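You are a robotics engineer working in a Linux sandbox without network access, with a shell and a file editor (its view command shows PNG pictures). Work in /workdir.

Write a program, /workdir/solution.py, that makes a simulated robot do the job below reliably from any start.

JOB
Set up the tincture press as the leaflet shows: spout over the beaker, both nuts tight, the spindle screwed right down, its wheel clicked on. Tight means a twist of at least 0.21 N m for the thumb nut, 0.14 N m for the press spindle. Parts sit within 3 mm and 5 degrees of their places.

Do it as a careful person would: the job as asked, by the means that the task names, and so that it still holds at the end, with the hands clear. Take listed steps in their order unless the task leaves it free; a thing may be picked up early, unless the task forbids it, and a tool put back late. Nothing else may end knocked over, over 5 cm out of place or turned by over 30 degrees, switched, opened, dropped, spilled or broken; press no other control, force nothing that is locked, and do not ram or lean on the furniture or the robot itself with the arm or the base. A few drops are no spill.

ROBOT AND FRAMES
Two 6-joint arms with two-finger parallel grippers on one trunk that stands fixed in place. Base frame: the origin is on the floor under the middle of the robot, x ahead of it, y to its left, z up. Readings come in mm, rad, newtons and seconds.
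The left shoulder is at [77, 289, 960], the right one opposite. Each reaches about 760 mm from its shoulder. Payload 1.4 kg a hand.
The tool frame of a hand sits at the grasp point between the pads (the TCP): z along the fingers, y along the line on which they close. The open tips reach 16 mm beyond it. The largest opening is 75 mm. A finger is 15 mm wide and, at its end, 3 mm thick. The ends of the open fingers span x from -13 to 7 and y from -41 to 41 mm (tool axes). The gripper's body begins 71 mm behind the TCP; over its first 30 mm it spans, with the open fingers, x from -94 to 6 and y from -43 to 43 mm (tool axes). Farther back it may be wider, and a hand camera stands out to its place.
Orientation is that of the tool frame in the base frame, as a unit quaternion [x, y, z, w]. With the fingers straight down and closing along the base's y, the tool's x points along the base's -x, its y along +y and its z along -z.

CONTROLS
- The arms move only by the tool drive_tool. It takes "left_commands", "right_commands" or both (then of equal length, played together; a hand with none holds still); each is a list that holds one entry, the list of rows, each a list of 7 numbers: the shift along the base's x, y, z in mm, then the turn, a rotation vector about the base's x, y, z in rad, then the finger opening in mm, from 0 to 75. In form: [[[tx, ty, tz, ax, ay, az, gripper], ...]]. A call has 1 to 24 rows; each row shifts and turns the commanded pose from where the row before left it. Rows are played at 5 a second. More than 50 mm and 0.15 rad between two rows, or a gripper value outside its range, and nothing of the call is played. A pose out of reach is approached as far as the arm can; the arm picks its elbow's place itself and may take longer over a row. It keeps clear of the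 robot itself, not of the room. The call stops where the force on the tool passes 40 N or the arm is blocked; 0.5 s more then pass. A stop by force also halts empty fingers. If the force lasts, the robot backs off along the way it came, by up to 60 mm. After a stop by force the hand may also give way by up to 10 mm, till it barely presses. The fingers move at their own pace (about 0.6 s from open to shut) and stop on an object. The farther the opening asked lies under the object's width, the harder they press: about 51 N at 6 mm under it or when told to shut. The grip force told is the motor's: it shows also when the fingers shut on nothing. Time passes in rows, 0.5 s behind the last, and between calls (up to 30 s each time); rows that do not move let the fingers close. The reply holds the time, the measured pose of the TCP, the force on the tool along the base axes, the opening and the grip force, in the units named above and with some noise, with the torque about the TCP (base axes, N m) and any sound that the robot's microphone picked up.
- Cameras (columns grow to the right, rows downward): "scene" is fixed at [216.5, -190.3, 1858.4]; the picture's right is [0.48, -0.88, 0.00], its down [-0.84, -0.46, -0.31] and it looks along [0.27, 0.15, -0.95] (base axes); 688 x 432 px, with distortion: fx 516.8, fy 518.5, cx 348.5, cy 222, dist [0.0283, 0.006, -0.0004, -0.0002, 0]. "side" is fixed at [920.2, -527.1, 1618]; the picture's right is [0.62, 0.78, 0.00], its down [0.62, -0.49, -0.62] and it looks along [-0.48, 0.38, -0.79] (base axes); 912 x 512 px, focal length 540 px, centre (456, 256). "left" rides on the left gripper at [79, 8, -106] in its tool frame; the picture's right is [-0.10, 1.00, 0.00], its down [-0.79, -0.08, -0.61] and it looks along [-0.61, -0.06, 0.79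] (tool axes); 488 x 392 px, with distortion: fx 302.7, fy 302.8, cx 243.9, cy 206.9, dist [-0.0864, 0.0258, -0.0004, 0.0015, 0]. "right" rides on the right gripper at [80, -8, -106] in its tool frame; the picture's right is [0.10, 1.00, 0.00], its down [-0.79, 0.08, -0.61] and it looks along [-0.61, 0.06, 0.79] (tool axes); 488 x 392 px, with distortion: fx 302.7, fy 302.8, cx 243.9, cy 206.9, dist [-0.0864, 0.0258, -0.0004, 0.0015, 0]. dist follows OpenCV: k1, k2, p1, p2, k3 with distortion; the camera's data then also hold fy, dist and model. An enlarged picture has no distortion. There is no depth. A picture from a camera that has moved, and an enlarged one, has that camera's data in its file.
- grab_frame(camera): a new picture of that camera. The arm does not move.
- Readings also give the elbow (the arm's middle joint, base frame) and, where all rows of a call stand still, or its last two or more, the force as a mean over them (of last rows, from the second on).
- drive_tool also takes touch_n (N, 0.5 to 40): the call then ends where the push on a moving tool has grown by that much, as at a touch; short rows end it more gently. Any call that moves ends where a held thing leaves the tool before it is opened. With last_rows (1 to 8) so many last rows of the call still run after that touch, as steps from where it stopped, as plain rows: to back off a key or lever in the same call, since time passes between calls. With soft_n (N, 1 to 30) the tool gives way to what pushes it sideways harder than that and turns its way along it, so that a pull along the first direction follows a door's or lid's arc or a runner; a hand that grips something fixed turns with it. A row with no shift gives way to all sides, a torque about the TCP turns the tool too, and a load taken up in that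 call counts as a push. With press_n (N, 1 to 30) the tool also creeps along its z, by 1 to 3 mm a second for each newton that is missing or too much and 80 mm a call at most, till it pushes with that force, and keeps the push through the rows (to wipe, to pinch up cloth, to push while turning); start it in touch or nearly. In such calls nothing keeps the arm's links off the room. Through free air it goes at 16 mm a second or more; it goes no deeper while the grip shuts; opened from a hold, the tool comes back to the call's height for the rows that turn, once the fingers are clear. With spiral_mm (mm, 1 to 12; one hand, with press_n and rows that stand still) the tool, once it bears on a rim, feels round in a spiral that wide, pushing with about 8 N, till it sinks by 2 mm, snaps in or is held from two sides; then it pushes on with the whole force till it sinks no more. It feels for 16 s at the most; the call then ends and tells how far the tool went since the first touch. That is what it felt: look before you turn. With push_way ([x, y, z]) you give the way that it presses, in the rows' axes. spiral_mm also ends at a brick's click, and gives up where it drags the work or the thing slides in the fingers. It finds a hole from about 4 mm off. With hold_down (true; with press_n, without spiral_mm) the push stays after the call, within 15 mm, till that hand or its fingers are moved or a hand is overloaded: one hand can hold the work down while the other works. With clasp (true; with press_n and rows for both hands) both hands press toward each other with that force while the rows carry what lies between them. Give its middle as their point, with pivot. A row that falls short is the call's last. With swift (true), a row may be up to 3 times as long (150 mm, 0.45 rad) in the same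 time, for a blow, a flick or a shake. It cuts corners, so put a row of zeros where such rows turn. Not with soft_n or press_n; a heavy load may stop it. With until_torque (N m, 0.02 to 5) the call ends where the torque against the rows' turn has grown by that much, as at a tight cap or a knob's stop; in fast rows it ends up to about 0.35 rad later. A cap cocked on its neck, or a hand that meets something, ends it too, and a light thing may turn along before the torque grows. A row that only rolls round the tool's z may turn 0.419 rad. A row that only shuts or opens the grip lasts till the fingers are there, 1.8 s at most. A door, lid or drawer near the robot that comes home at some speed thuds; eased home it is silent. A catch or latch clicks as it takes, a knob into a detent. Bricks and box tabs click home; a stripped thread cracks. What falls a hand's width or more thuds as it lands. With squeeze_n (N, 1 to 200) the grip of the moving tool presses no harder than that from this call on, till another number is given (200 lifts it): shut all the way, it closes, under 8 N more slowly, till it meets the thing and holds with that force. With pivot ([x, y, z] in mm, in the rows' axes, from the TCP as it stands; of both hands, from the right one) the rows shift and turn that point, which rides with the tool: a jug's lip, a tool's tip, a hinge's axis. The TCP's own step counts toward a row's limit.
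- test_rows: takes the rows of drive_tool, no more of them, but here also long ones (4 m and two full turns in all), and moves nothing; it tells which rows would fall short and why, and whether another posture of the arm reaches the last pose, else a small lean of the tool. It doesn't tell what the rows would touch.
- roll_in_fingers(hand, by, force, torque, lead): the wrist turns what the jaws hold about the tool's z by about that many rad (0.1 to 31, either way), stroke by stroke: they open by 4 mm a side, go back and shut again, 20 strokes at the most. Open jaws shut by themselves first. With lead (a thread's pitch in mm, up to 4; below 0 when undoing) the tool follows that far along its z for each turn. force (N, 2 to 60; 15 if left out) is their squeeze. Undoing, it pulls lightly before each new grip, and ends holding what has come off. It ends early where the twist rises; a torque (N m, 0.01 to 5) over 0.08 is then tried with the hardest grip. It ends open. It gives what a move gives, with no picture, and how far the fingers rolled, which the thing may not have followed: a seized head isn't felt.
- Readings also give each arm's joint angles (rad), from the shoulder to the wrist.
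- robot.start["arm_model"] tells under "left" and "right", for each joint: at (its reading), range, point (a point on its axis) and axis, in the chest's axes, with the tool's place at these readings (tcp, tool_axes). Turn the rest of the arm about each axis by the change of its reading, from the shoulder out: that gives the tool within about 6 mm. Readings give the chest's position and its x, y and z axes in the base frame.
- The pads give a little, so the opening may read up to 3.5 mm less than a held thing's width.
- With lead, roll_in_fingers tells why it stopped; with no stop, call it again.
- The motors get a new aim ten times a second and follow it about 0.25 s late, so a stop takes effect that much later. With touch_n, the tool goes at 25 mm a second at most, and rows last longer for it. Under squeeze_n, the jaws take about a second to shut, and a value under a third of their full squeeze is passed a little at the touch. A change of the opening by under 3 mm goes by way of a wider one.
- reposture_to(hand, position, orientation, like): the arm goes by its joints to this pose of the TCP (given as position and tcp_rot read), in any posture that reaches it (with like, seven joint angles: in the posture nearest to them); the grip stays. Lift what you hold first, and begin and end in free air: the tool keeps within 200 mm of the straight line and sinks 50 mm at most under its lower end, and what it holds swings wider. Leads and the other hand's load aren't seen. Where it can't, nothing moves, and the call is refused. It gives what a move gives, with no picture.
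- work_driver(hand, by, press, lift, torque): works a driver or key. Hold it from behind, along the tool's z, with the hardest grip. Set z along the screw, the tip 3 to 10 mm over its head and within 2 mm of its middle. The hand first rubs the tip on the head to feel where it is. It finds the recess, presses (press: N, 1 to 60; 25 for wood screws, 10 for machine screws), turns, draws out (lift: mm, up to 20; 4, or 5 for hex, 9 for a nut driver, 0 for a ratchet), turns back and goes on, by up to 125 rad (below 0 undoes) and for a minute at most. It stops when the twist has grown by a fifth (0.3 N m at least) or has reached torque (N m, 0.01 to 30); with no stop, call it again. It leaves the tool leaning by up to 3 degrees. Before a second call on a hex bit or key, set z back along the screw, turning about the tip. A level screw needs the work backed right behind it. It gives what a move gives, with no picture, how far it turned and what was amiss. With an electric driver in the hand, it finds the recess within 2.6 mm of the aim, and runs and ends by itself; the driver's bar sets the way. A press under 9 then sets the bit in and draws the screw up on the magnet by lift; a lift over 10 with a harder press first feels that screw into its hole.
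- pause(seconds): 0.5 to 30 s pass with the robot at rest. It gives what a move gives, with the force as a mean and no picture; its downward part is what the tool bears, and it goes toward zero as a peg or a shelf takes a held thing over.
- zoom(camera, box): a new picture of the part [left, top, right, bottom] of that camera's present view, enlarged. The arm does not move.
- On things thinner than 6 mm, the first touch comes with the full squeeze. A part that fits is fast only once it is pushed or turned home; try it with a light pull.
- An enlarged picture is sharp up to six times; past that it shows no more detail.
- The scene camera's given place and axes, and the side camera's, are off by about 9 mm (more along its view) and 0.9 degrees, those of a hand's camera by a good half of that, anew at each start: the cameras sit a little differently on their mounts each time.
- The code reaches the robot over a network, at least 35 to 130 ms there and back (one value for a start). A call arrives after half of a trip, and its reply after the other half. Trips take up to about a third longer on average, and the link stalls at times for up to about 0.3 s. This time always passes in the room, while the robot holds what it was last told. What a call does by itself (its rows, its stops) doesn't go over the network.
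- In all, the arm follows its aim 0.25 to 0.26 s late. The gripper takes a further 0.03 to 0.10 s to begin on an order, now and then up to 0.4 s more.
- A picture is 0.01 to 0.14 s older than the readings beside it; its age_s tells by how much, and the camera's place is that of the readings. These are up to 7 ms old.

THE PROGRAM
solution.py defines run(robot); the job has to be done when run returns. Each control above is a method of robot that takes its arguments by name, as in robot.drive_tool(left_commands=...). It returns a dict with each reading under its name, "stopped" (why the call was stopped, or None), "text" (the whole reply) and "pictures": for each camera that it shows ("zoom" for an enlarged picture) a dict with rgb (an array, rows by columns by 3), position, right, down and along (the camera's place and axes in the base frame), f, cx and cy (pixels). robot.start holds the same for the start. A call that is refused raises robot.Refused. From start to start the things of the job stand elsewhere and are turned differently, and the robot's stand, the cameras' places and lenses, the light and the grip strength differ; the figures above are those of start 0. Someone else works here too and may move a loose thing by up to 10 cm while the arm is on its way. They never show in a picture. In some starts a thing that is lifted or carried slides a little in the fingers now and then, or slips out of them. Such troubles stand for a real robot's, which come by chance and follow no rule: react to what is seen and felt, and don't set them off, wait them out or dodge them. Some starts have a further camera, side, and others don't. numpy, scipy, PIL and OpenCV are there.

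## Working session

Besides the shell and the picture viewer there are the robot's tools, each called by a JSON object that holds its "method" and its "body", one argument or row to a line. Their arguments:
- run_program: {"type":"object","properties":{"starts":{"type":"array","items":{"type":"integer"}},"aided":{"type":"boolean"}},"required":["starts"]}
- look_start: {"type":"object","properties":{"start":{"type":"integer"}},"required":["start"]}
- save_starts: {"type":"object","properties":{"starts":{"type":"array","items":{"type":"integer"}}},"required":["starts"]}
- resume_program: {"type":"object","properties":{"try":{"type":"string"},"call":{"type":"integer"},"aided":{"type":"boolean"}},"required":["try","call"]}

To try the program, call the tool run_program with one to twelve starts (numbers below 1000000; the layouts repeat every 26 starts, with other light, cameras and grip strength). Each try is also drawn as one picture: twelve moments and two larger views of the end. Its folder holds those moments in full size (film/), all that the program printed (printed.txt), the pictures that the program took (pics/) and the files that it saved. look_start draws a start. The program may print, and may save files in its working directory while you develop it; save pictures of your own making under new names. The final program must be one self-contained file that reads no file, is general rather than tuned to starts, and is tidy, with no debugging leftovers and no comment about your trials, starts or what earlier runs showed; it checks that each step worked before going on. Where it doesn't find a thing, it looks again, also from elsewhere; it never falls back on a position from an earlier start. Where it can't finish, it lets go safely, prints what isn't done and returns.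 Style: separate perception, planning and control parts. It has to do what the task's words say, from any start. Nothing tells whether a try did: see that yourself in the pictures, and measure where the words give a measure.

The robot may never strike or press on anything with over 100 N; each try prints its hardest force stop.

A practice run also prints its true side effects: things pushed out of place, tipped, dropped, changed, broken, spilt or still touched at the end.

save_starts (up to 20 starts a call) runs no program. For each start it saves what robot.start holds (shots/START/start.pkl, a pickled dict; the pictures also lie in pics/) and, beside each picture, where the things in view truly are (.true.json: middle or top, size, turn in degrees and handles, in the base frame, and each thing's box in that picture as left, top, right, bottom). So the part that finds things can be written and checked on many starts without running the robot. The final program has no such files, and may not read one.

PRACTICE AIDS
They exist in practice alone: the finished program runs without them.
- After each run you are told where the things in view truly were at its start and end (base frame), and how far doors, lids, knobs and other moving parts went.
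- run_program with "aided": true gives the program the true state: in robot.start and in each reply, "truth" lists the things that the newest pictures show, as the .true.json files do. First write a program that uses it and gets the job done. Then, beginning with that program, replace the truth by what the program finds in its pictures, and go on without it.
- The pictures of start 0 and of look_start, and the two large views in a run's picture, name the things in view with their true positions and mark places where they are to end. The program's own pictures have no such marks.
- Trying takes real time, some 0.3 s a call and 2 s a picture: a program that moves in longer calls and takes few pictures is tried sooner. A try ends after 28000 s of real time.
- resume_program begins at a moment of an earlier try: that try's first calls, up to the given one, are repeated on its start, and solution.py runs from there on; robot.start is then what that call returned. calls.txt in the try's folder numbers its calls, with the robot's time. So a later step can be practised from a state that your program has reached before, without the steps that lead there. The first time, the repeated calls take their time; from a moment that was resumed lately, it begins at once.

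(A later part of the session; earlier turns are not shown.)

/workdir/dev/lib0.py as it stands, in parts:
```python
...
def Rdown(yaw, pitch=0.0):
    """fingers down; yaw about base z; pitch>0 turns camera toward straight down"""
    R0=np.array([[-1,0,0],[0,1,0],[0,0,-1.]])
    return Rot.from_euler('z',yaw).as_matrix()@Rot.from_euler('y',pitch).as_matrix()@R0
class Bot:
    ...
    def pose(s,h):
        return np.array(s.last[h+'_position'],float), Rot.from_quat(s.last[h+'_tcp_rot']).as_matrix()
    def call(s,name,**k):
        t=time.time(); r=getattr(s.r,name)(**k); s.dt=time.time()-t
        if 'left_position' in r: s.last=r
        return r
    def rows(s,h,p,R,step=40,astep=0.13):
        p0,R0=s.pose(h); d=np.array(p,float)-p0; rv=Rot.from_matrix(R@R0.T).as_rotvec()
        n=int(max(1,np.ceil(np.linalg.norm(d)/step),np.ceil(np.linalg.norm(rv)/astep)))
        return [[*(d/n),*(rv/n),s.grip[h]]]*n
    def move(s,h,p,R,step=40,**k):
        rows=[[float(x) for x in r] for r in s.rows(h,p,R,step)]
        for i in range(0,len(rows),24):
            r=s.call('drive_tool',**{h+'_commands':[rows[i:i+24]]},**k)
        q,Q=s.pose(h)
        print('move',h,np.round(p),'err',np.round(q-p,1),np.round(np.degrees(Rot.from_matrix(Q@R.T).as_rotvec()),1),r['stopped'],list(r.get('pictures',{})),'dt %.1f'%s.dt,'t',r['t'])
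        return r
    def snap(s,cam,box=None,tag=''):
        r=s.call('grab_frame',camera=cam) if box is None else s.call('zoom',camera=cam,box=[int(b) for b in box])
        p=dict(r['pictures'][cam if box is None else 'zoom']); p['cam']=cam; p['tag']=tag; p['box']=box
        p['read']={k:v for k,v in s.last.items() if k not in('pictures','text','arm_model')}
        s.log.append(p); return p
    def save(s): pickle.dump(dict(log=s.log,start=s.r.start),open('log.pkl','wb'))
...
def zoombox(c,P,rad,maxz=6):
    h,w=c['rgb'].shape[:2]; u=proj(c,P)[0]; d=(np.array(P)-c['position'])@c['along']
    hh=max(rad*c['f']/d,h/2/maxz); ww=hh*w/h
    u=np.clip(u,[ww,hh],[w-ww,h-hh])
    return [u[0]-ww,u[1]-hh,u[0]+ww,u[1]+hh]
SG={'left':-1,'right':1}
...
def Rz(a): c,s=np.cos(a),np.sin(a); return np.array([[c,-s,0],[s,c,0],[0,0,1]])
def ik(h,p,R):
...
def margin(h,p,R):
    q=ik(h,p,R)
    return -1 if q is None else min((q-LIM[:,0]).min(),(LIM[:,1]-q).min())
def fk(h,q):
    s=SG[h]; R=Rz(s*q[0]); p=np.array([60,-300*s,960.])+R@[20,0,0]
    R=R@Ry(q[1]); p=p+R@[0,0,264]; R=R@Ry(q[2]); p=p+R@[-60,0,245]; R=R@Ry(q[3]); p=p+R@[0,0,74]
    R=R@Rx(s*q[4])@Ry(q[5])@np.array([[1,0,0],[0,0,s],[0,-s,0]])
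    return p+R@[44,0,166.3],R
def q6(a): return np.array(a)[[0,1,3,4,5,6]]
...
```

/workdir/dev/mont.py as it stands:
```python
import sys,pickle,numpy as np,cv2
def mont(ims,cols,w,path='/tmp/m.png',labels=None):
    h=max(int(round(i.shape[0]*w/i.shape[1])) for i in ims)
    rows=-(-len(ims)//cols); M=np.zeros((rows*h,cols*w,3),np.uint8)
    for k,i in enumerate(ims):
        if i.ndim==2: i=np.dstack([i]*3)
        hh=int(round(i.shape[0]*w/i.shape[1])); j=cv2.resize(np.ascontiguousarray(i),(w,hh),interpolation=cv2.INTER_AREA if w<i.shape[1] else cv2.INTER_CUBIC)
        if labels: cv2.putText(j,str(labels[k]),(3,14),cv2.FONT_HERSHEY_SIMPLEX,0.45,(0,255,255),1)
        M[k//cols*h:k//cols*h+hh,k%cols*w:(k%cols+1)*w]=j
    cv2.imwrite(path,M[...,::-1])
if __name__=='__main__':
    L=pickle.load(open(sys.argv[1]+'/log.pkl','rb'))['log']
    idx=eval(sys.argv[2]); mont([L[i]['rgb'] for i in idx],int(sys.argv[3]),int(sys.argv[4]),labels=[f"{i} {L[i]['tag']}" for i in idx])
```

View /tmp/m.png

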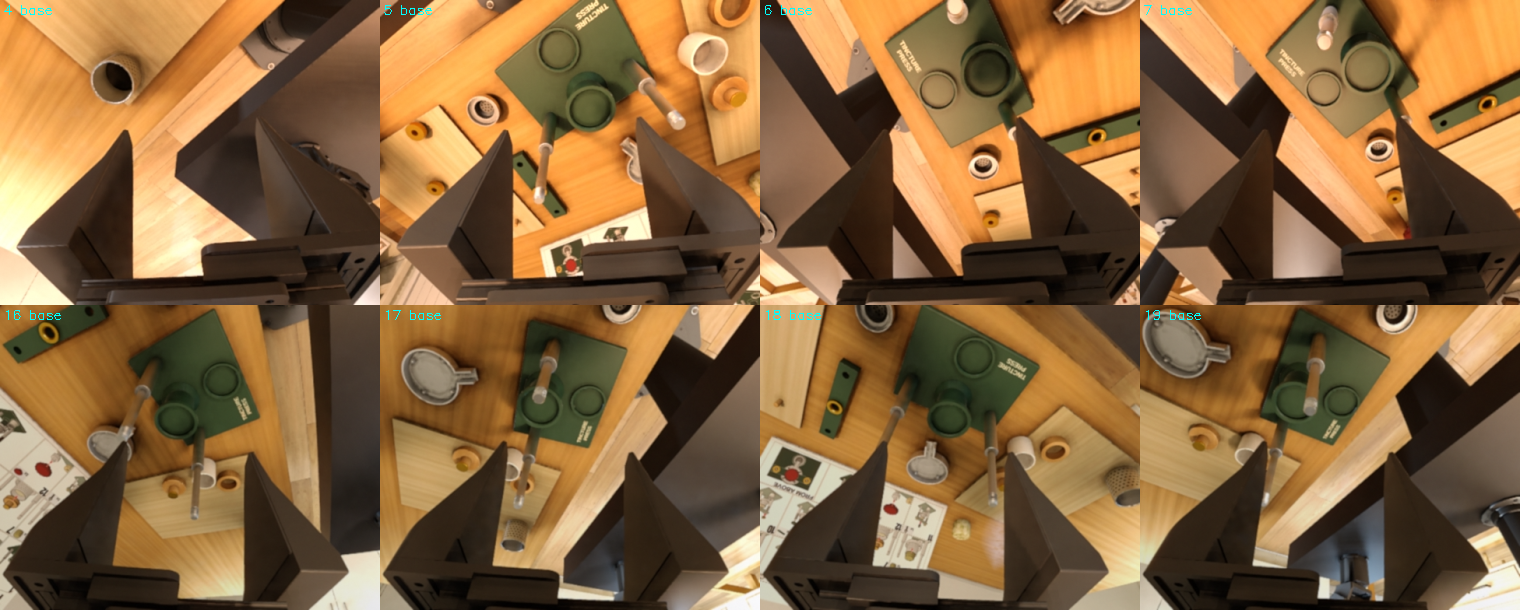

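View /tmp/m2.png

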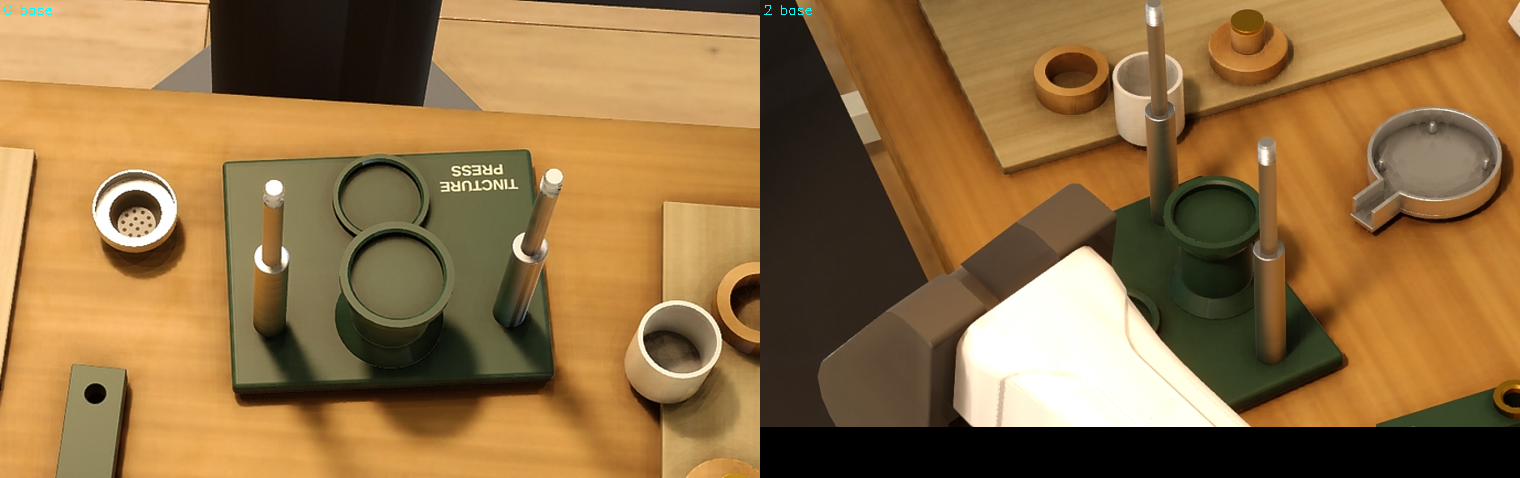

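```bash
cd /workdir
cat > dev/vis0.py <<'EOF'
import numpy as np, cv2
from scipy.spatial.transform import Rotation as Rot
def rotvec(v): return Rot.from_rotvec(v).as_matrix()
class Lathe:
    def __init__(s,profile,at=(0,0),faint=()):
        s.profile=np.array(profile,float); s.at=np.array([*at,0.]); s.faint=faint
        s.z0=s.profile[:,1].min(); s.size=(np.array([s.profile[:,0].max(),np.ptp(s.profile[:,1])])*4).astype(int)+3
        poly=(s.profile-[0,s.z0])*4; poly[s.profile[:,0]==0,0]=-8
        g=np.zeros((s.size[1]+2,s.size[0]+8),np.uint8); cv2.fillPoly(g,[np.round((poly+[8,1])*16).astype(np.int32)],1,shift=4)
        s.grid=cv2.erode(g,np.ones((3,3),np.uint8))[:,8:]>0
    def inside(s,P):
        r=np.hypot(P[...,0]-s.at[0],P[...,1]-s.at[1])*4+.5; z=(P[...,2]-s.z0)*4+1.5
        return s.grid[np.clip(z,0,s.grid.shape[0]-1).astype(int),np.clip(r,0,s.grid.shape[1]-1).astype(int)]
    def edges(s,eye,step,n=None):
        P,T=[],[]; e=eye-s.at; rho,th=np.hypot(e[0],e[1])+1e-9,np.arctan2(e[1],e[0])
        for i,((r,z),(r1,z1)) in enumerate(zip(s.profile,np.roll(s.profile,-1,0))):
            if r>0 and i not in s.faint:
                a=np.linspace(0,2*np.pi,max(12,int(2*np.pi*round(r/2+.01)*2/step)) if n is None else n,endpoint=False)
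                P.append(np.c_[r*np.cos(a),r*np.sin(a),np.full(len(a),z)]); T.append(np.c_[-np.sin(a),np.cos(a),0*a])
            if z1>z and min(r,r1)>0:
                c=(r+(r1-r)*(e[2]-z)/(z1-z))/rho
                m=max(1,int(np.hypot(r1-r,z1-z)/step)) if n is None else n//6; t=(np.arange(m)+.5)/m
                if abs(c)<1 or n:
                    for a in th+np.arccos(np.clip(c,-1,1))*np.array([1,-1]):
                        u=np.array([np.cos(a),np.sin(a),0]); A=r*u+[0,0,z]; d=(r1-r)*u+[0,0,z1-z]
                        P.append(A+t[:,None]*d); T.append(np.tile(d/np.linalg.norm(d),(m,1)))
        return np.vstack(P)+s.at,np.vstack(T)
class Block:
    def __init__(s,lo,hi): s.lo,s.hi=np.array(lo,float),np.array(hi,float)
    def inside(s,P): return ((P>s.lo+.3)&(P<s.hi-.3)).all(-1)
    def edges(s,eye,step,n=None):
        P,T=[],[]
        for k in range(3):
            m=max(1,int((s.hi[k]-s.lo[k])/step)) if n is None else (n//2 if k<2 else 2); t=(np.arange(m)+.5)/m
            for a in (s.lo,s.hi):
                for b in (s.lo,s.hi):
                    p=np.zeros((m,3)); p[:,k]=s.lo[k]+t*(s.hi[k]-s.lo[k]); p[:,(k+1)%3]=a[(k+1)%3]; p[:,(k+2)%3]=b[(k+2)%3]
                    P.append(p); T.append(np.tile(np.eye(3)[k],(m,1)))
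        return np.vstack(P),np.vstack(T)
STEPS=np.cumsum(np.r_[1.,np.full(16,.6),np.full(40,1.2),np.full(50,3.)])
def visible(model,P,eye):
    d=eye-P; d/=np.linalg.norm(d,axis=1)[:,None]; Q=P[:,None]+d[:,None]*STEPS[:,None]
    ok=np.ones(len(P),bool)
    for m in model: ok&=~m.inside(Q).any(1)
    return ok
def outline(model,eye,step,n=None):
    E=[m.edges(eye,step,n) for m in model]
    return np.vstack([e[0] for e in E]),np.vstack([e[1] for e in E])
class Cam:
    def __init__(s,d):
        s.d=d; s.rgb=d['rgb']; s.pos=np.array(d['position'],float)
        u,_,vt=np.linalg.svd(np.c_[d['right'],d['down'],d['along']]); s.R=u@vt
        s.f=np.array([d['f'],d.get('fy',d['f'])]); s.c=np.array([d['cx'],d['cy']]); s.k=d.get('dist')
        s.img=cv2.GaussianBlur(np.sqrt(s.rgb.astype(np.float32)+8)*16,(0,0),.8)
    def px(s,P):
        Q=(P-s.pos)@s.R; x=Q[...,:2]/Q[...,2:]
        if s.k is not None:
            k=s.k; a,b=x[...,0],x[...,1]; r2=np.minimum(a*a+b*b,2); g=1+k[0]*r2+k[1]*r2*r2
            x=np.stack([a*g+2*k[2]*a*b+k[3]*(r2+2*a*a),b*g+k[2]*(r2+2*b*b)+2*k[3]*a*b],-1)
        return x*s.f+s.c-OFF
OFF=0.0
def search(cam,u,n,L):
    k=np.arange(-L-1,L+2,dtype=np.float32); t=n[:,::-1]*[1,-1]; v=0
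    for o in(-1.5,0,1.5):
        g=(u[:,None]+o*t[:,None]+k[:,None]*n[:,None]).astype(np.float32)
        v=v+cv2.remap(cam.img,g[...,0],g[...,1],cv2.INTER_LINEAR,borderMode=cv2.BORDER_REPLICATE)/3
    return np.linalg.norm(v[:,2:]-v[:,:-2],axis=2)/2,k[1:-1]
def match(cam,u,n,sig):
    L=int(2.5*sig)+2; g,k=search(cam,u,n,L)
    m=g[:,1:-1]; peak=(m>=g[:,:-2])&(m>g[:,2:]); den=g[:,:-2]-2*m+g[:,2:]
    off=k[1:-1]+np.where(peak,.5*(g[:,:-2]-g[:,2:])/np.minimum(den,-1e-6),0)
    w=peak*m*m/(m*m+16)*np.exp(-.5*(off/sig)**2)
    j=w.argmax(1); i=np.arange(len(u)); h,wd=cam.rgb.shape[:2]
    ins=(u>3).all(1)&(u[:,0]<wd-4)&(u[:,1]<h-4)
    return off[i,j],w[i,j]*ins,ins
def normals(cam,P,T):
    u=cam.px(P); t=cam.px(P+.1*T)-u; t/=np.linalg.norm(t,axis=1)[:,None]+1e-12
    return u,t[:,::-1]*[1,-1]
def fit(cams,model,R,p,sigs=(8,6,4,3,2,1.5,1.2,1),prior=(.1,.1,.1,20,20,20),step=3):
    R0,p0=R,p; W=np.diag(1/np.array(prior,float)**2)
    for sig in sigs:
        E=[]
        for c in cams:
            eye=R.T@(c.pos-p); P,T=outline(model,eye,step); v=visible(model,P,eye); E.append((P[v],T[v]))
        for it in range(3):
            H=W.copy(); b=-W@np.r_[Rot.from_matrix(R@R0.T).as_rotvec(),p-p0]; sc=[]
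            for c,(P,T) in zip(cams,E):
                X=P@R.T; u,n=normals(c,X+p,T@R.T); d,w,ins=match(c,u,n,sig); sc.append(w[ins])
                G=np.stack([((c.px(X+p+.1*e)-u)*n).sum(1)*10 for e in np.eye(3)],1); J=np.c_[np.cross(X,G),G]
                w=w/sig**2/4; H+=J.T@(J*w[:,None]); b+=J.T@(w*d)
            x=np.linalg.solve(H,b); R=rotvec(x[:3])@R; p=p+x[3:]
    return R,p,np.concatenate(sc).mean()
def draw(c,model,R,p,scale=1,col=(0,255,255),step=2,im=None):
    eye=R.T@(c.pos-p); P,T=outline(model,eye,step); P=P[visible(model,P,eye)]
    if im is None: im=cv2.resize(c.rgb,None,fx=scale,fy=scale,interpolation=cv2.INTER_CUBIC)
    u=np.round((c.px(P@R.T+p)+.5)*scale-.5).astype(int); ok=(u>=0).all(1)&(u[:,0]<im.shape[1])&(u[:,1]<im.shape[0])
    im[u[ok,1],u[ok,0]]=col
    return im
def fitgeom(views,make,g,free,sigs=(3,2,1.5,1,1),prior=(.1,.1,.1,20,20,20),N=48):
    """views: list of [cams,R,p]; joint fit of the poses and the shape numbers"""
    g=dict(g)
    for sig in sigs:
      for it in range(2):
        model=make(g); alt=[make({**g,k:g[k]+.1}) for k in free]; nf=len(free); n=nf+6*len(views)
        H=np.diag(np.r_[np.full(nf,1.),np.tile(1/np.array(prior,float)**2,len(views))]); b=np.zeros(n); S=[]
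        for i,(cams,R,p) in enumerate(views):
            for c in cams:
                eye=R.T@(c.pos-p); P,T=outline(model,eye,0,N); v=visible(model,P,eye)
                X=P[v]@R.T; u,nn=normals(c,X+p,T[v]@R.T); d,w,ins=match(c,u,nn,sig); S.append(w[ins].mean())
                G=np.stack([((c.px(X+p+.1*e)-u)*nn).sum(1)*10 for e in np.eye(3)],1); J=np.zeros((len(u),n))
                J[:,nf+6*i:nf+6*i+6]=np.c_[np.cross(X,G),G]
                for k,a in enumerate(alt): J[:,k]=((outline(a,eye,0,N)[0][v]-P[v])@R.T*G).sum(1)*10
                w=w/sig**2; H+=J.T@(J*w[:,None]); b+=J.T@(w*d)
        x=np.linalg.solve(H,b)
        for k,name in enumerate(free): g[name]+=x[k]
        for i,v in enumerate(views): y=x[nf+6*i:nf+6*i+6]; v[1]=rotvec(y[:3])@v[1]; v[2]=v[2]+y[3:]
    print({k:round(float(v),2) for k,v in g.items()},np.round(S,2))
    return g
def coarse(c,model,R,p,rad,step=3):
    """best shift in the picture, applied along the table plane"""
    eye=R.T@(c.pos-p); P,T=outline(model,eye,step); v=visible(model,P,eye); u,n=normals(c,P[v]@R.T+p,T[v]@R.T)
    if not hasattr(c,'resp'):
        gx=cv2.Sobel(c.img,-1,1,0)/8; gy=cv2.Sobel(c.img,-1,0,1)/8; tot=np.sqrt((gx*gx+gy*gy).sum(2))+1e-3; c.resp=[]
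        for a in np.arange(8)*np.pi/8:
            m=np.linalg.norm(gx*np.float32(np.cos(a))+gy*np.float32(np.sin(a)),axis=2)
            r=m*m/(m*m+25)*(m/tot)**6; c.resp.append(cv2.GaussianBlur(r,(0,0),1.2))
    o=np.round(np.arctan2(n[:,1],n[:,0])/np.pi*8).astype(int)%8; h,w=c.rgb.shape[:2]
    pad=[np.pad(r,rad) for r in c.resp]; S=np.zeros((2*rad+1,2*rad+1),np.float32); k=0
    for (x,y),oo in zip(np.round(u).astype(int),o):
        if 0<=x<w and 0<=y<h: S+=pad[oo][y:y+2*rad+1,x:x+2*rad+1]; k+=1
    y,x=np.unravel_index(S.argmax(),S.shape); C=P[v].mean(0)@R.T+p
    J=np.stack([c.px(C+e)-c.px(C) for e in np.eye(3)[:2]],1)
    return p+np.r_[np.linalg.solve(J,[x-rad,y-rad]),0],S.max()/max(k,1)
EOF
cat > /tmp/b.py <<'EOF'
import sys; sys.path.insert(0,'/workdir/dev')
from vis0 import *; from mont import *; from lib0 import Rz
L=pickle.load(open('/workdir/runs/006_start1/log.pkl','rb'))['log']
def make(g):
    post=[(0,g['t']),(g['r1'],g['t']),(g['r1'],g['zs']),(g['r2'],g['zs']),(g['r2'],189),(0,189)]
    return [Block((-88,-69,0),(88,69,g['t'])),Lathe(post,(g['px'],g['py'])),Lathe(post,(-g['px'],g['py'])),
      Lathe([(0,g['t']),(g['pf'],g['t']),(g['pn'],g['z1']),(g['pn'],g['z2']),(g['po'],g['z3']),(g['po'],g['pz']),(g['pi'],g['pz']),(g['pi'],g['pb']),(0,g['pb'])],(0,g['py'])),
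      Lathe([(g['bi'],g['t']),(g['bo'],g['t']),(g['bo'],g['bz']),(g['bi'],g['bz'])],(0,g['by']))]
g=dict(t=12,r1=9,r2=5.5,zs=115,px=68,py=28,pf=30,pn=23,z1=22,z2=55,po=29,z3=65,pz=70,pi=24,pb=66,bi=23.5,bo=27,bz=16,by=-40)
ims=[]
for i in(0,2):
    c=Cam(L[i]); R=Rz(np.radians(-83)); p=np.array([314,43,740.]); m=make(g)
    p,s=coarse(c,m,R,p,80); R,p,s=fit([c],m,R,p,prior=(.01,.01,.02,20,20,8)); print(p,s); ims.append(draw(c,m,R,p,2)[100:850,350:1100] if i==0 else draw(c,m,R,p,2)[0:1000,600:1600])
mont(ims,2,750)
EOF
python3 /tmp/b.py
```

```text
[291.45603159  49.90589627 721.6992807 ] 0.5052065
[331.62031683  38.9866821  730.87748883] 0.3554448
```

View /tmp/m.png

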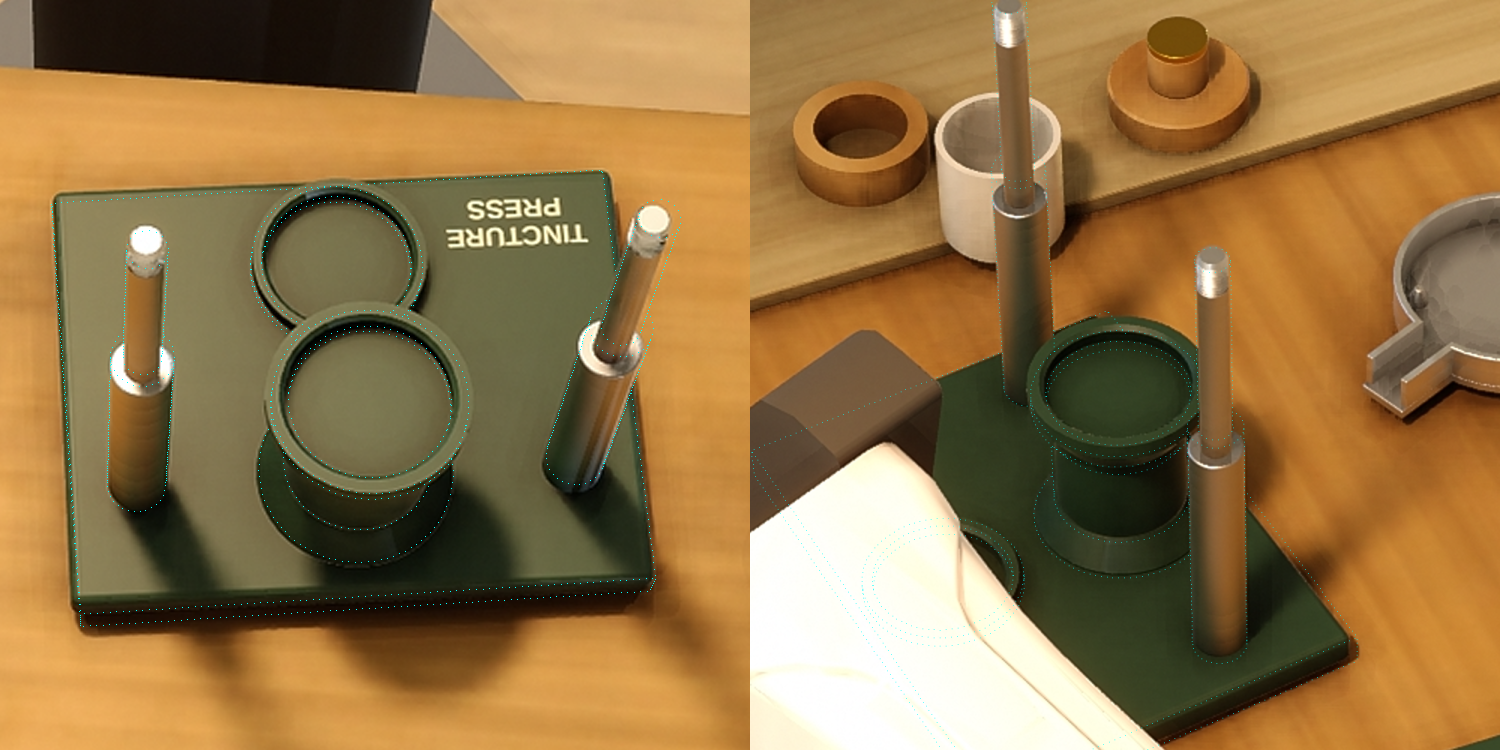

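```bash
cd /workdir; cat > /tmp/b.py <<'EOF'
import sys; sys.path.insert(0,'/workdir/dev')
from vis0 import *; from mont import *; from lib0 import *
np.set_printoptions(precision=2,suppress=True,linewidth=200)
L=pickle.load(open('/workdir/runs/006_start1/log.pkl','rb'))['log']
def make(g):
    post=[(0,g['t']),(g['r1'],g['t']),(g['r1'],g['zs']),(g['r2'],g['zs']),(g['r2'],g['h']),(0,g['h'])]
    return [Block((-g['w'],-g['d'],0),(g['w'],g['d'],g['t'])),Lathe(post,(g['px'],g['py'])),Lathe(post,(-g['px'],g['py'])),
      Lathe([(0,g['t']),(g['pf'],g['t']),(g['pn'],g['z1']),(g['pn'],g['z2']),(g['po'],g['z3']),(g['po'],g['pz']),(g['pi'],g['pz']),(g['pi'],g['pb']),(0,g['pb'])],(0,g['py'])),
      Lathe([(g['bi'],g['t']),(g['bo'],g['t']),(g['bo'],g['bz']),(g['bi'],g['bz'])],(0,g['by']))]
g=dict(w=88,d=69,h=189,t=12,r1=9,r2=5,zs=115,px=66,py=29,pf=30,pn=22,z1=22,z2=58,po=29,z3=65,pz=71,pi=24,pb=67,bi=23.5,bo=27,bz=16,by=-40)
ims=[];V=[]
for i in [0,2]+list(range(5,28)):
    c=Cam(L[i]); R=Rz(np.radians(-83)); p=np.array([314,43,740.]); m=make(g)
    p,s=coarse(c,m,R,p,80); R,p,s=fit([c],m,R,p,prior=(.01,.01,.02,20,20,8) if i<3 else (.1,.1,.1,20,20,20),sigs=(4,3,3,2,2,1.5,1))
    V.append([[c],R,p])
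g=fitgeom(V,make,g,[k for k in g if k not in('w','h')])
g=fitgeom(V,make,g,[k for k in g if k not in('w','h')])
for (c,),R,p in V:
    c.d['R']=R; d=c.d; h=d['cam']
    if h in SG:
        Rt=Rz(np.radians(-83)); E=Rt@R.T; tcp=np.array(d['read'][h+'_position']); Rr=Rot.from_quat(d['read'][h+'_tcp_rot']).as_matrix()
        e=np.degrees(Rot.from_matrix(E).as_rotvec())
        print(h,q6(d['read'][h+'_joint angles']),'rot',e,'in tool',Rr.T@e,'dTCP',E@(tcp-p)+[314,43,740]-tcp)
mont([draw(V[i][0][0],make(g),V[i][1],V[i][2],2)[:500,150:850] for i in (2,3,4,13,14,15)],3,500)
EOF
python3 /tmp/b.py
```

```text
{'w': 88.0, 'd': 69.14, 'h': 189.0, 't': 12.77, 'r1': 8.8, 'r2': 4.87, 'zs': 109.25, 'px': 66.55, 'py': 31.07, 'pf': 29.98, 'pn': 21.32, 'z1': 22.91, 'z2': 58.54, 'po': 29.21, 'z3': 71.02, 'pz': 71.93, 'pi': 25.09, 'pb': 67.05, 'bi': 24.28, 'bo': 26.91, 'bz': 15.18, 'by': -38.52} [0.54 0.37 0.61 0.55 0.58 0.58 0.6  0.62 0.63 0.61 0.61 0.61 0.62 0.52 0.56 0.51 0.6  0.52 0.57 0.47 0.54 0.54 0.53 0.52 0.56]
{'w': 88.0, 'd': 69.11, 'h': 189.0, 't': 12.21, 'r1': 9.1, 'r2': 4.85, 'zs': 103.48, 'px': 66.68, 'py': 31.01, 'pf': 30.02, 'pn': 21.72, 'z1': 23.62, 'z2': 62.36, 'po': 30.43, 'z3': 75.13, 'pz': 74.51, 'pi': 25.43, 'pb': 66.82, 'bi': 24.29, 'bo': 26.23, 'bz': 13.36, 'by': -38.01} [0.64 0.35 0.74 0.63 0.6  0.7  0.71 0.74 0.64 0.73 0.69 0.7  0.74 0.61 0.64 0.65 0.67 0.65 0.61 0.45 0.63 0.66 0.61 0.62 0.66]
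left [0.79 0.46 1.28 1.41 1.57 0.38] rot [0.83 1.16 0.95] in tool [-0.29  1.4  -0.95] dTCP [ 8.91 -0.59 -1.86]
left [ 0.94  0.49  1.27  1.45  1.66 -0.95] rot [1.4  0.7  1.03] in tool [ 1.22  1.09 -0.91] dTCP [-3.83 -2.74 -3.72]
left [ 0.85  0.33  1.43  1.38  1.57 -1.23] rot [1.4  0.92 0.85] in tool [ 1.48  0.78 -0.85] dTCP [-7.14 -2.91 -1.81]
left [0.9  0.09 1.65 1.22 1.67 0.48] rot [1.22 1.41 0.49] in tool [-0.64  1.78 -0.36] dTCP [ 7.09  0.62 -1.66]
left [0.74 0.36 1.37 1.41 1.59 1.58] rot [0.97 1.27 0.72] in tool [-1.61  0.13 -0.68] dTCP [ 7.5   7.4  -0.87]
left [0.78 0.56 1.09 1.53 1.6  0.5 ] rot [0.72 1.19 1.02] in tool [-0.35  1.39 -0.97] dTCP [10.1  -0.15 -1.83]
left [ 0.8   0.32  1.39  1.43  1.54 -1.34] rot [1.2  1.36 0.81] in tool [ 1.76  0.28 -0.86] dTCP [-6.48 -2.83 -0.43]
left [ 0.81  0.32  1.36  1.43  1.55 -0.24] rot [0.94 1.28 0.46] in tool [ 0.62  1.44 -0.5 ] dTCP [ 2.61 -4.87 -2.19]
left [0.89 0.39 1.3  1.46 1.73 1.63] rot [1.48 1.43 1.6 ] in tool [-2.28  0.07 -1.25] dTCP [ 9.92  6.99 -2.69]
left [0.83 0.24 1.52 1.28 1.58 0.02] rot [0.92 0.74 0.44] in tool [-0.16  1.18 -0.41] dTCP [ 2.72 -2.72 -3.08]
left [ 0.83  0.45  1.24  1.47  1.57 -0.25] rot [0.87 0.94 0.81] in tool [ 0.42  1.21 -0.81] dTCP [ 3.81 -4.57 -1.99]
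right [ 0.93  0.35  1.35  1.27  1.55 -0.12] rot [-3.2  -2.79  2.04] in tool [ 3.6   1.38 -2.71] dTCP [  0.94 -18.17  -2.59]
right [ 0.9   0.52  1.09  1.47  1.49 -0.92] rot [-3.57 -1.06  2.59] in tool [-0.12  3.7  -2.62] dTCP [  7.75 -11.87   0.63]
right [1.01 0.44 1.22 1.35 1.66 0.59] rot [-4.45 -2.03  2.24] in tool [ 4.48 -0.04 -2.98] dTCP [  2.08 -12.73  -2.53]
right [ 0.83  0.47  1.18  1.41  1.4  -1.18] rot [-3.8  -0.67  2.49] in tool [-1.5   3.7  -2.27] dTCP [  8.56 -11.96   1.07]
right [1.08 0.32 1.45 1.18 1.75 0.78] rot [-4.61 -2.7   2.1 ] in tool [ 4.44 -1.24 -3.43] dTCP [  1.94 -12.75  -4.51]
right [ 0.93 -0.03  1.87  0.92  1.55 -0.07] rot [-4.51 -1.61  1.48] in tool [ 2.93  2.93 -2.82] dTCP [  3.37 -14.76  -2.45]
right [0.96 0.46 1.21 1.33 1.58 0.15] rot [-0.44 -2.07  2.45] in tool [ 1.44 -1.08 -2.7 ] dTCP [  4.54 -27.79  -8.76]
right [ 0.83  0.33  1.45  1.19  1.41 -0.76] rot [-3.56 -1.12  2.21] in tool [ 0.46  3.58 -2.4 ] dTCP [  6.31 -14.67  -1.73]
right [ 0.92  0.53  1.09  1.45  1.5  -0.74] rot [-3.52 -1.14  2.36] in tool [ 0.57  3.6  -2.45] dTCP [  8.   -13.31   0.44]
right [ 0.88  0.13  1.67  1.05  1.47 -0.33] rot [-3.44 -2.41  1.85] in tool [ 2.75  2.4  -2.78] dTCP [  0.83 -16.95  -5.29]
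right [1.06 0.13 1.66 1.04 1.72 0.46] rot [-4.42 -2.61  1.59] in tool [ 4.32  0.23 -3.19] dTCP [  1.8  -14.66  -4.23]
right [ 0.95  0.56  1.06  1.45  1.54 -0.64] rot [-3.79 -1.34  2.54] in tool [ 1.08  3.78 -2.68] dTCP [  7.51 -11.83   1.93]
```

View /tmp/m.png

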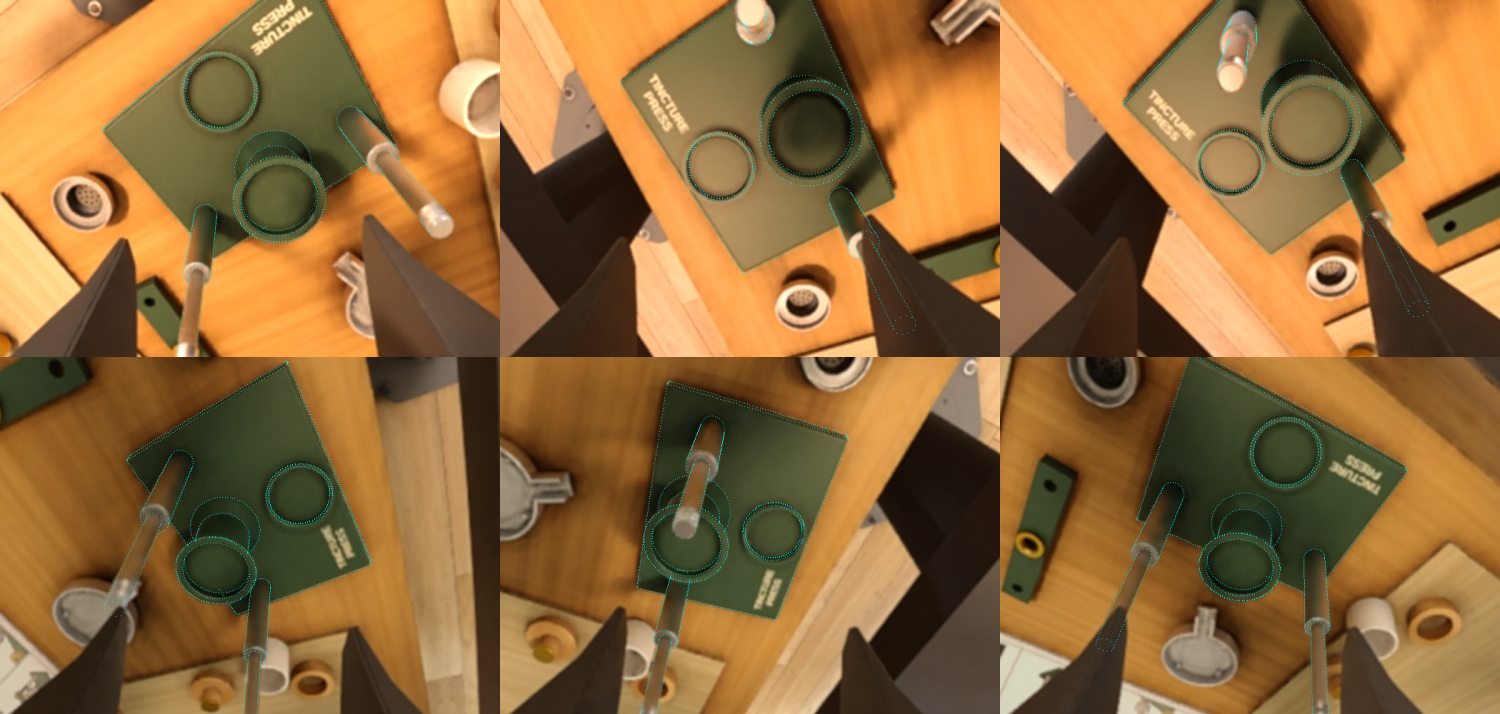

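```bash
cd /workdir; cat > dev/geo0.py <<'EOF'
def makebase(g):
    post=[(0,g['t']),(g['r1'],g['t']),(g['r1'],g['zs']),(g['r2'],g['zs']),(g['r2'],g['h']),(0,g['h'])]
    return [Block((-g['w'],-g['d'],0),(g['w'],g['d'],g['t'])),Lathe(post,(g['px'],g['py'])),Lathe(post,(-g['px'],g['py'])),
      Lathe([(0,g['t']),(g['pf'],g['t']),(g['pn'],g['z1']),(g['pn'],g['z2']),(g['po'],g['z3']),(g['po'],g['pz']),(g['pi'],g['pz']),(g['pi'],g['pb']),(0,g['pb'])],(0,g['py'])),
      Lathe([(g['bi'],g['t']),(g['bo'],g['t']),(g['bo'],g['bz']),(g['bi'],g['bz'])],(0,g['by']))]
GB={'w': 88.0, 'd': 69., 'h': 189.0, 't': 12., 'r1': 9., 'r2': 4.85, 'zs': 103, 'px': 66.7, 'py': 31., 'pf': 30., 'pn': 21.7, 'z1': 23, 'z2': 62, 'po': 30, 'z3': 70, 'pz': 74.5, 'pi': 25, 'pb': 68, 'bi': 23.5, 'bo': 26.5, 'bz': 16, 'by': -38.}
BASE=makebase(GB)
def truth(b,name): return [t for t in b.r.start['truth'] if t['name']==name]
def jmove(b,h,p,R,**k):
    """joint-space line"""
    q0=q6(b.last[h+'_joint angles']); q1=ik(h,p,R); p0,R0=b.pose(h)
    n=int(max(1,np.ceil(np.abs(q1-q0).max()/.06))); rows=[]
    for i in range(1,n+1):
        p1,R1=fk(h,q0+(q1-q0)*i/n); rows.append([*map(float,p1-p0),*map(float,Rot.from_matrix(R1@R0.T).as_rotvec()),b.grip[h]]); p0,R0=p1,R1
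    for i in range(0,n,24): r=b.call('drive_tool',**{h+'_commands':[rows[i:i+24]]},**k)
    q,Q=b.pose(h); print('jmove',h,np.round(p),'err',np.round(q-p,1),r['stopped'],r[h+'_contact_force'])
def grip(b,h,w,**k):
    b.grip[h]=w; r=b.call('drive_tool',**{h+'_commands':[[[0,0,0,0,0,0,w]]]},**k); print('grip',r[h+'_gripper_width'],r[h+'_finger_force']); return r
EOF
cat dev/lib0.py dev/vis0.py dev/geo0.py > solution.py; cat >> solution.py <<'EOF'
def run(robot):
    b=Bot(robot); np.set_printoptions(precision=2,suppress=True)
    t=truth(b,'press base')[0]; p=np.array([*t['centre'][:2],740.]); R=Rz(np.radians(t['yaw']))
    jmove(b,'left',[200,500,1000],Rdown(.9))
    h='right'; G=p+R@[0,31,66]; Rg=Rdown(np.radians(15),-.58)
    print(margin(h,G,Rg))
    jmove(b,h,G-Rg[:,2]*170+[0,0,50],Rg)
    c=Cam(b.snap(h)); p1,s=coarse(c,BASE,R,p,60); R1,p1,s=fit([c],BASE,R,p1); print(p1,s)
    E=R1@R.T; G=p1+R1@[0,31,66]; Rg=E@Rg
    b.move(h,G-Rg[:,2]*60,Rg); c=Cam(b.snap(h)); R1,p1,s=fit([c],BASE,R1,p1); print(p1,s); G=p1+R1@[0,31,66]
    b.move(h,G,Rg,step=10); b.snap(h); b.snap('side',zoombox(robot.start['pictures']['side'],G,170))
    r=grip(b,h,0); print(b.call('pause',seconds=1)[h+'_contact_force'])
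    b.move(h,b.pose(h)[0]+[0,0,30],b.pose(h)[1],step=5); print(b.call('pause',seconds=1)['text']); b.snap(h); b.snap('side',zoombox(robot.start['pictures']['side'],G,170))
    b.move(h,b.pose(h)[0]+[-60,-60,0],Rz(.5)@b.pose(h)[1],step=10); b.snap(h)
    b.move(h,b.pose(h)[0]+[0,0,-30],b.pose(h)[1],step=5)
    grip(b,h,75); b.move(h,b.pose(h)[0]-Rg[:,2]*100,b.pose(h)[1])
    b.save()
EOF
```

```text
(no output)
```

{"method": "run_program", "body": {
  "starts": [0],
  "aided": true
}}

```text
start 0: the program ran to its end; ended at 30 s after 20 calls; force stops 1, the hardest at 40 N; side effects: none; picture: runs/007_start0/film.png
truly, at the start (base frame, mm): press base middle [539.0, -7.0, 834.0], turned -81.0 degrees; porcelain beaker middle [294.0, 305.0, 769.0], turned 46.0 degrees; little strainer middle [571.0, 294.0, 759.0], turned -75.0 degrees; drip pan middle [574.0, 420.0, 759.0], turned 69.0 degrees; punched basket middle [393.0, 8.0, 768.0], turned -167.0 degrees; herb pouch middle [307.0, 40.0, 762.0], turned -19.0 degrees; wooden ram middle [460.0, 193.0, 765.0], turned 66.0 degrees; spacer sleeve middle [559.0, -184.0, 769.0], turned -33.0 degrees; spacer sleeve middle [318.0, -116.0, 769.0], turned 149.0 degrees; cross bar middle [517.0, -487.0, 750.0], turned 1.0 degrees; thumb nut middle [437.0, -191.0, 748.0], turned -14.0 degrees; thumb nut middle [275.0, -275.0, 748.0], turned 96.0 degrees; press spindle middle [513.0, -366.0, 781.0], turned 101.0 degrees; hand wheel middle [344.0, -336.0, 760.0], turned -17.0 degrees; basket parts board middle [444.0, 309.0, 752.0], turned -90.0 degrees; screw parts board middle [465.0, -345.0, 756.0], turned -90.0 degrees
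truly, at the end (base frame, mm): press base middle [539.0, -7.0, 834.0], turned -81.0 degrees; porcelain beaker middle [294.0, 305.0, 769.0], turned 46.0 degrees; little strainer middle [571.0, 294.0, 759.0], turned -75.0 degrees; drip pan middle [574.0, 420.0, 759.0], turned 69.0 degrees; punched basket middle [393.0, 8.0, 768.0], turned -167.0 degrees; herb pouch middle [307.0, 40.0, 762.0], turned -19.0 degrees; wooden ram middle [460.0, 193.0, 765.0], turned 66.0 degrees; spacer sleeve middle [559.0, -184.0, 769.0], turned -33.0 degrees; spacer sleeve middle [318.0, -116.0, 769.0], turned 149.0 degrees; cross bar middle [517.0, -487.0, 750.0], turned 1.0 degrees; thumb nut middle [437.0, -191.0, 748.0], turned -14.0 degrees; thumb nut middle [275.0, -275.0, 748.0], turned 96.0 degrees; press spindle middle [513.0, -366.0, 781.0], turned 101.0 degrees; hand wheel middle [344.0, -336.0, 760.0], turned -17.0 degrees; tincture press leaflet middle [780.0, -31.0, 873.0], turned -83.0 degrees; screw parts board middle [465.0, -345.0, 756.0], turned -90.0 degrees
jmove left [ 200  500 1000] err [ 2.8  2.7 -2. ] None [2.7, 4.4, 2.9]
0.9146205052656391
jmove right [480. -26. 998.] err [-4.9 -3.9  1.1] None [0.6, 0.8, 0.9]
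[538.47  -1.42 738.51] 0.80484766
move right [540.  -6. 855.] err [-2.2  4.1  2. ] [-0.5  0.   0.5] None [] dt 1.4 t 14.0
[541.35  -2.33 740.74] 0.5415404
move right [574.   1. 806.] err [12.4  9.5 45.3] [ 3.2 -3.7  0.7] None [] dt 1.8 t 16.7
grip 0.0 0.0
[1.4, 1.7, 0.6]
move right [584.  18. 864.] err [ -3.   -2.  -12.6] [-0.7  1.  -0. ] None [] dt 1.2 t 21.4
t: 22.9
left_position: [202.1, 502.6, 997.9]
left_tcp_rot: [-0.435, 0.9, 0.001, 0.0]
left_contact_force: [0.5, 0.3, 0.7]
left_mean force: [0.6, 0.5, 0.59]
left_moment: [0.0, 0.01, 0.01]
left_gripper_width: 74.7
left_finger_force: 0.0
left_joint angles: [-0.949, 0.073, 0.0, 1.679, 1.389, 1.573, -0.049]
left_elbow: [83.1, 330.5, 1219.1]
right_position: [581.1, 16.2, 851.3]
right_tcp_rot: [-0.107, 0.948, 0.065, 0.293]
right_contact_force: [-3.4, -2.9, -2.1]
right_mean force: [-3.54, -2.26, -1.97]
right_moment: [0.11, -0.01, 0.0]
right_gripper_width: 0.0
right_finger_force: 0.0
right_joint angles: [0.56, 1.114, 0.0, 0.709, 0.723, 1.702, 0.297]
right_elbow: [276.2, -164.8, 1078.1]
chest position: [-0.2, 0.0, 960.0]
chest axes: [[1.0, 0.0, 0.0], [0.0, 1.0, 0.0], [0.0, 0.0, 1.0]]
stops so far: 1, the hardest at 40 N
move right [521. -44. 851.] err [ 1.6 -0.6  3. ] [ 0.2 -0.1 -0.6] None [] dt 1.8 t 25.4
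move right [523. -44. 824.] err [ 2.   0.9 15.7] [ 0.3 -0.9  0.1] None [] dt 1.4 t 27.3
grip 74.7 0.1
move right [466. -45. 924.] err [ 11.6 -11.7  -8.4] [-0.7 -0.9 -1.7] None [] dt 1.7 t 29.6
```

```bash
cd /workdir; d=$(ls -d runs/* | tail -1); echo $d; head -12 $d/printed.txt;  python3 dev/mont.py $d "[1,2,3,4,5,6]" 3 480
```

```text
runs/007_start0
jmove left [ 200  500 1000] err [ 2.8  2.7 -2. ] None [2.7, 4.4, 2.9]
0.9146205052656391
jmove right [480. -26. 998.] err [-4.9 -3.9  1.1] None [0.6, 0.8, 0.9]
[538.47  -1.42 738.51] 0.80484766
move right [540.  -6. 855.] err [-2.2  4.1  2. ] [-0.5  0.   0.5] None [] dt 1.4 t 14.0
[541.35  -2.33 740.74] 0.5415404
move right [574.   1. 806.] err [12.4  9.5 45.3] [ 3.2 -3.7  0.7] None [] dt 1.8 t 16.7
grip 0.0 0.0
[1.4, 1.7, 0.6]
move right [584.  18. 864.] err [ -3.   -2.  -12.6] [-0.7  1.  -0. ] None [] dt 1.2 t 21.4
t: 22.9
left_position: [202.1, 502.6, 997.9]
```

View /tmp/m.png

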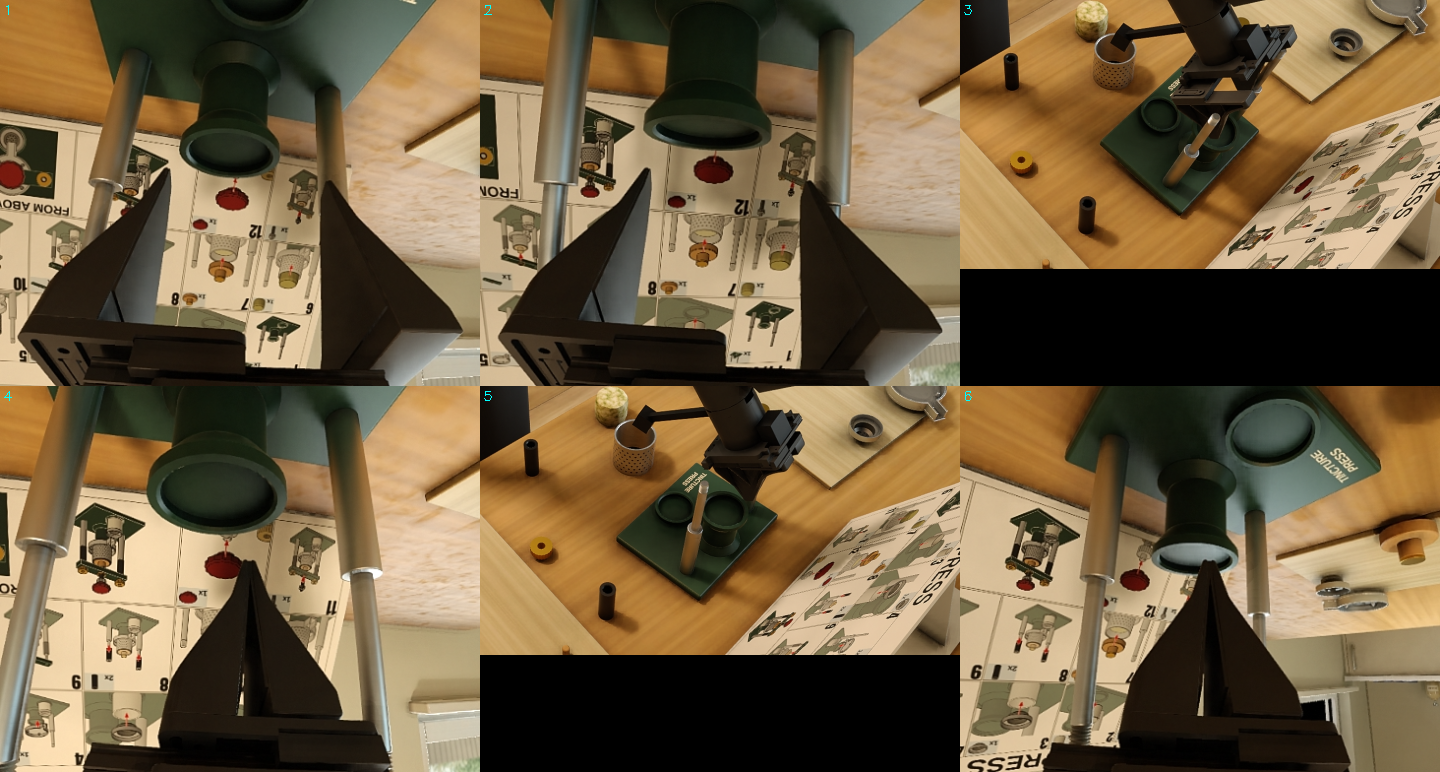

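```bash
cd /workdir; cat dev/lib0.py dev/vis0.py dev/geo0.py > solution.py; cat >> solution.py <<'EOF'
def run(robot):
    b=Bot(robot); np.set_printoptions(precision=2,suppress=True)
    t=truth(b,'press base')[0]; p=np.array([*t['centre'][:2],740.]); R=Rz(np.radians(t['yaw']))
    jmove(b,'left',[200,500,1000],Rdown(.9))
    h='right'; G=p+R@[0,31,66]; Rg=Rdown(np.radians(15),-.58)
    jmove(b,h,G-Rg[:,2]*170+[0,0,50],Rg)
    c=Cam(b.snap(h)); p1,s=coarse(c,BASE,R,p,60); R1,p1,s=fit([c],BASE,R,p1); print(p1,s)
    E=R1@R.T; G=p1+R1@[66.7,31,85]; Rg=Rdown(np.radians(5),-.9)
    print(margin(h,G,Rg),margin(h,G-Rg[:,2]*80,Rg))
    b.grip[h]=45
    b.move(h,[460,-75,960],Rg); b.move(h,G-Rg[:,2]*80,Rg); b.snap(h)
    b.move(h,G,Rg,step=10); b.snap(h); b.snap('side',zoombox(robot.start['pictures']['side'],G,170))
    r=grip(b,h,0); print(b.call('pause',seconds=1)[h+'_mean force'])
    for d in ([-10,0,0],[-10,0,0],[0,0,10],[0,0,10],[0,0,10]):
        b.move(h,b.pose(h)[0]+d,b.pose(h)[1],step=3); print(b.call('pause',seconds=1)[h+'_mean force'])
    b.snap(h); b.snap('side',zoombox(robot.start['pictures']['side'],G,170))
    b.move(h,b.pose(h)[0]+[-30,-70,0],Rz(.3)@b.pose(h)[1],step=10); b.snap(h)
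    b.move(h,b.pose(h)[0]+[0,0,-30],b.pose(h)[1],step=5)
    grip(b,h,45); b.move(h,b.pose(h)[0]-b.pose(h)[1][:,2]*80,b.pose(h)[1])
    b.save()
EOF
```

```text
(no output)
```

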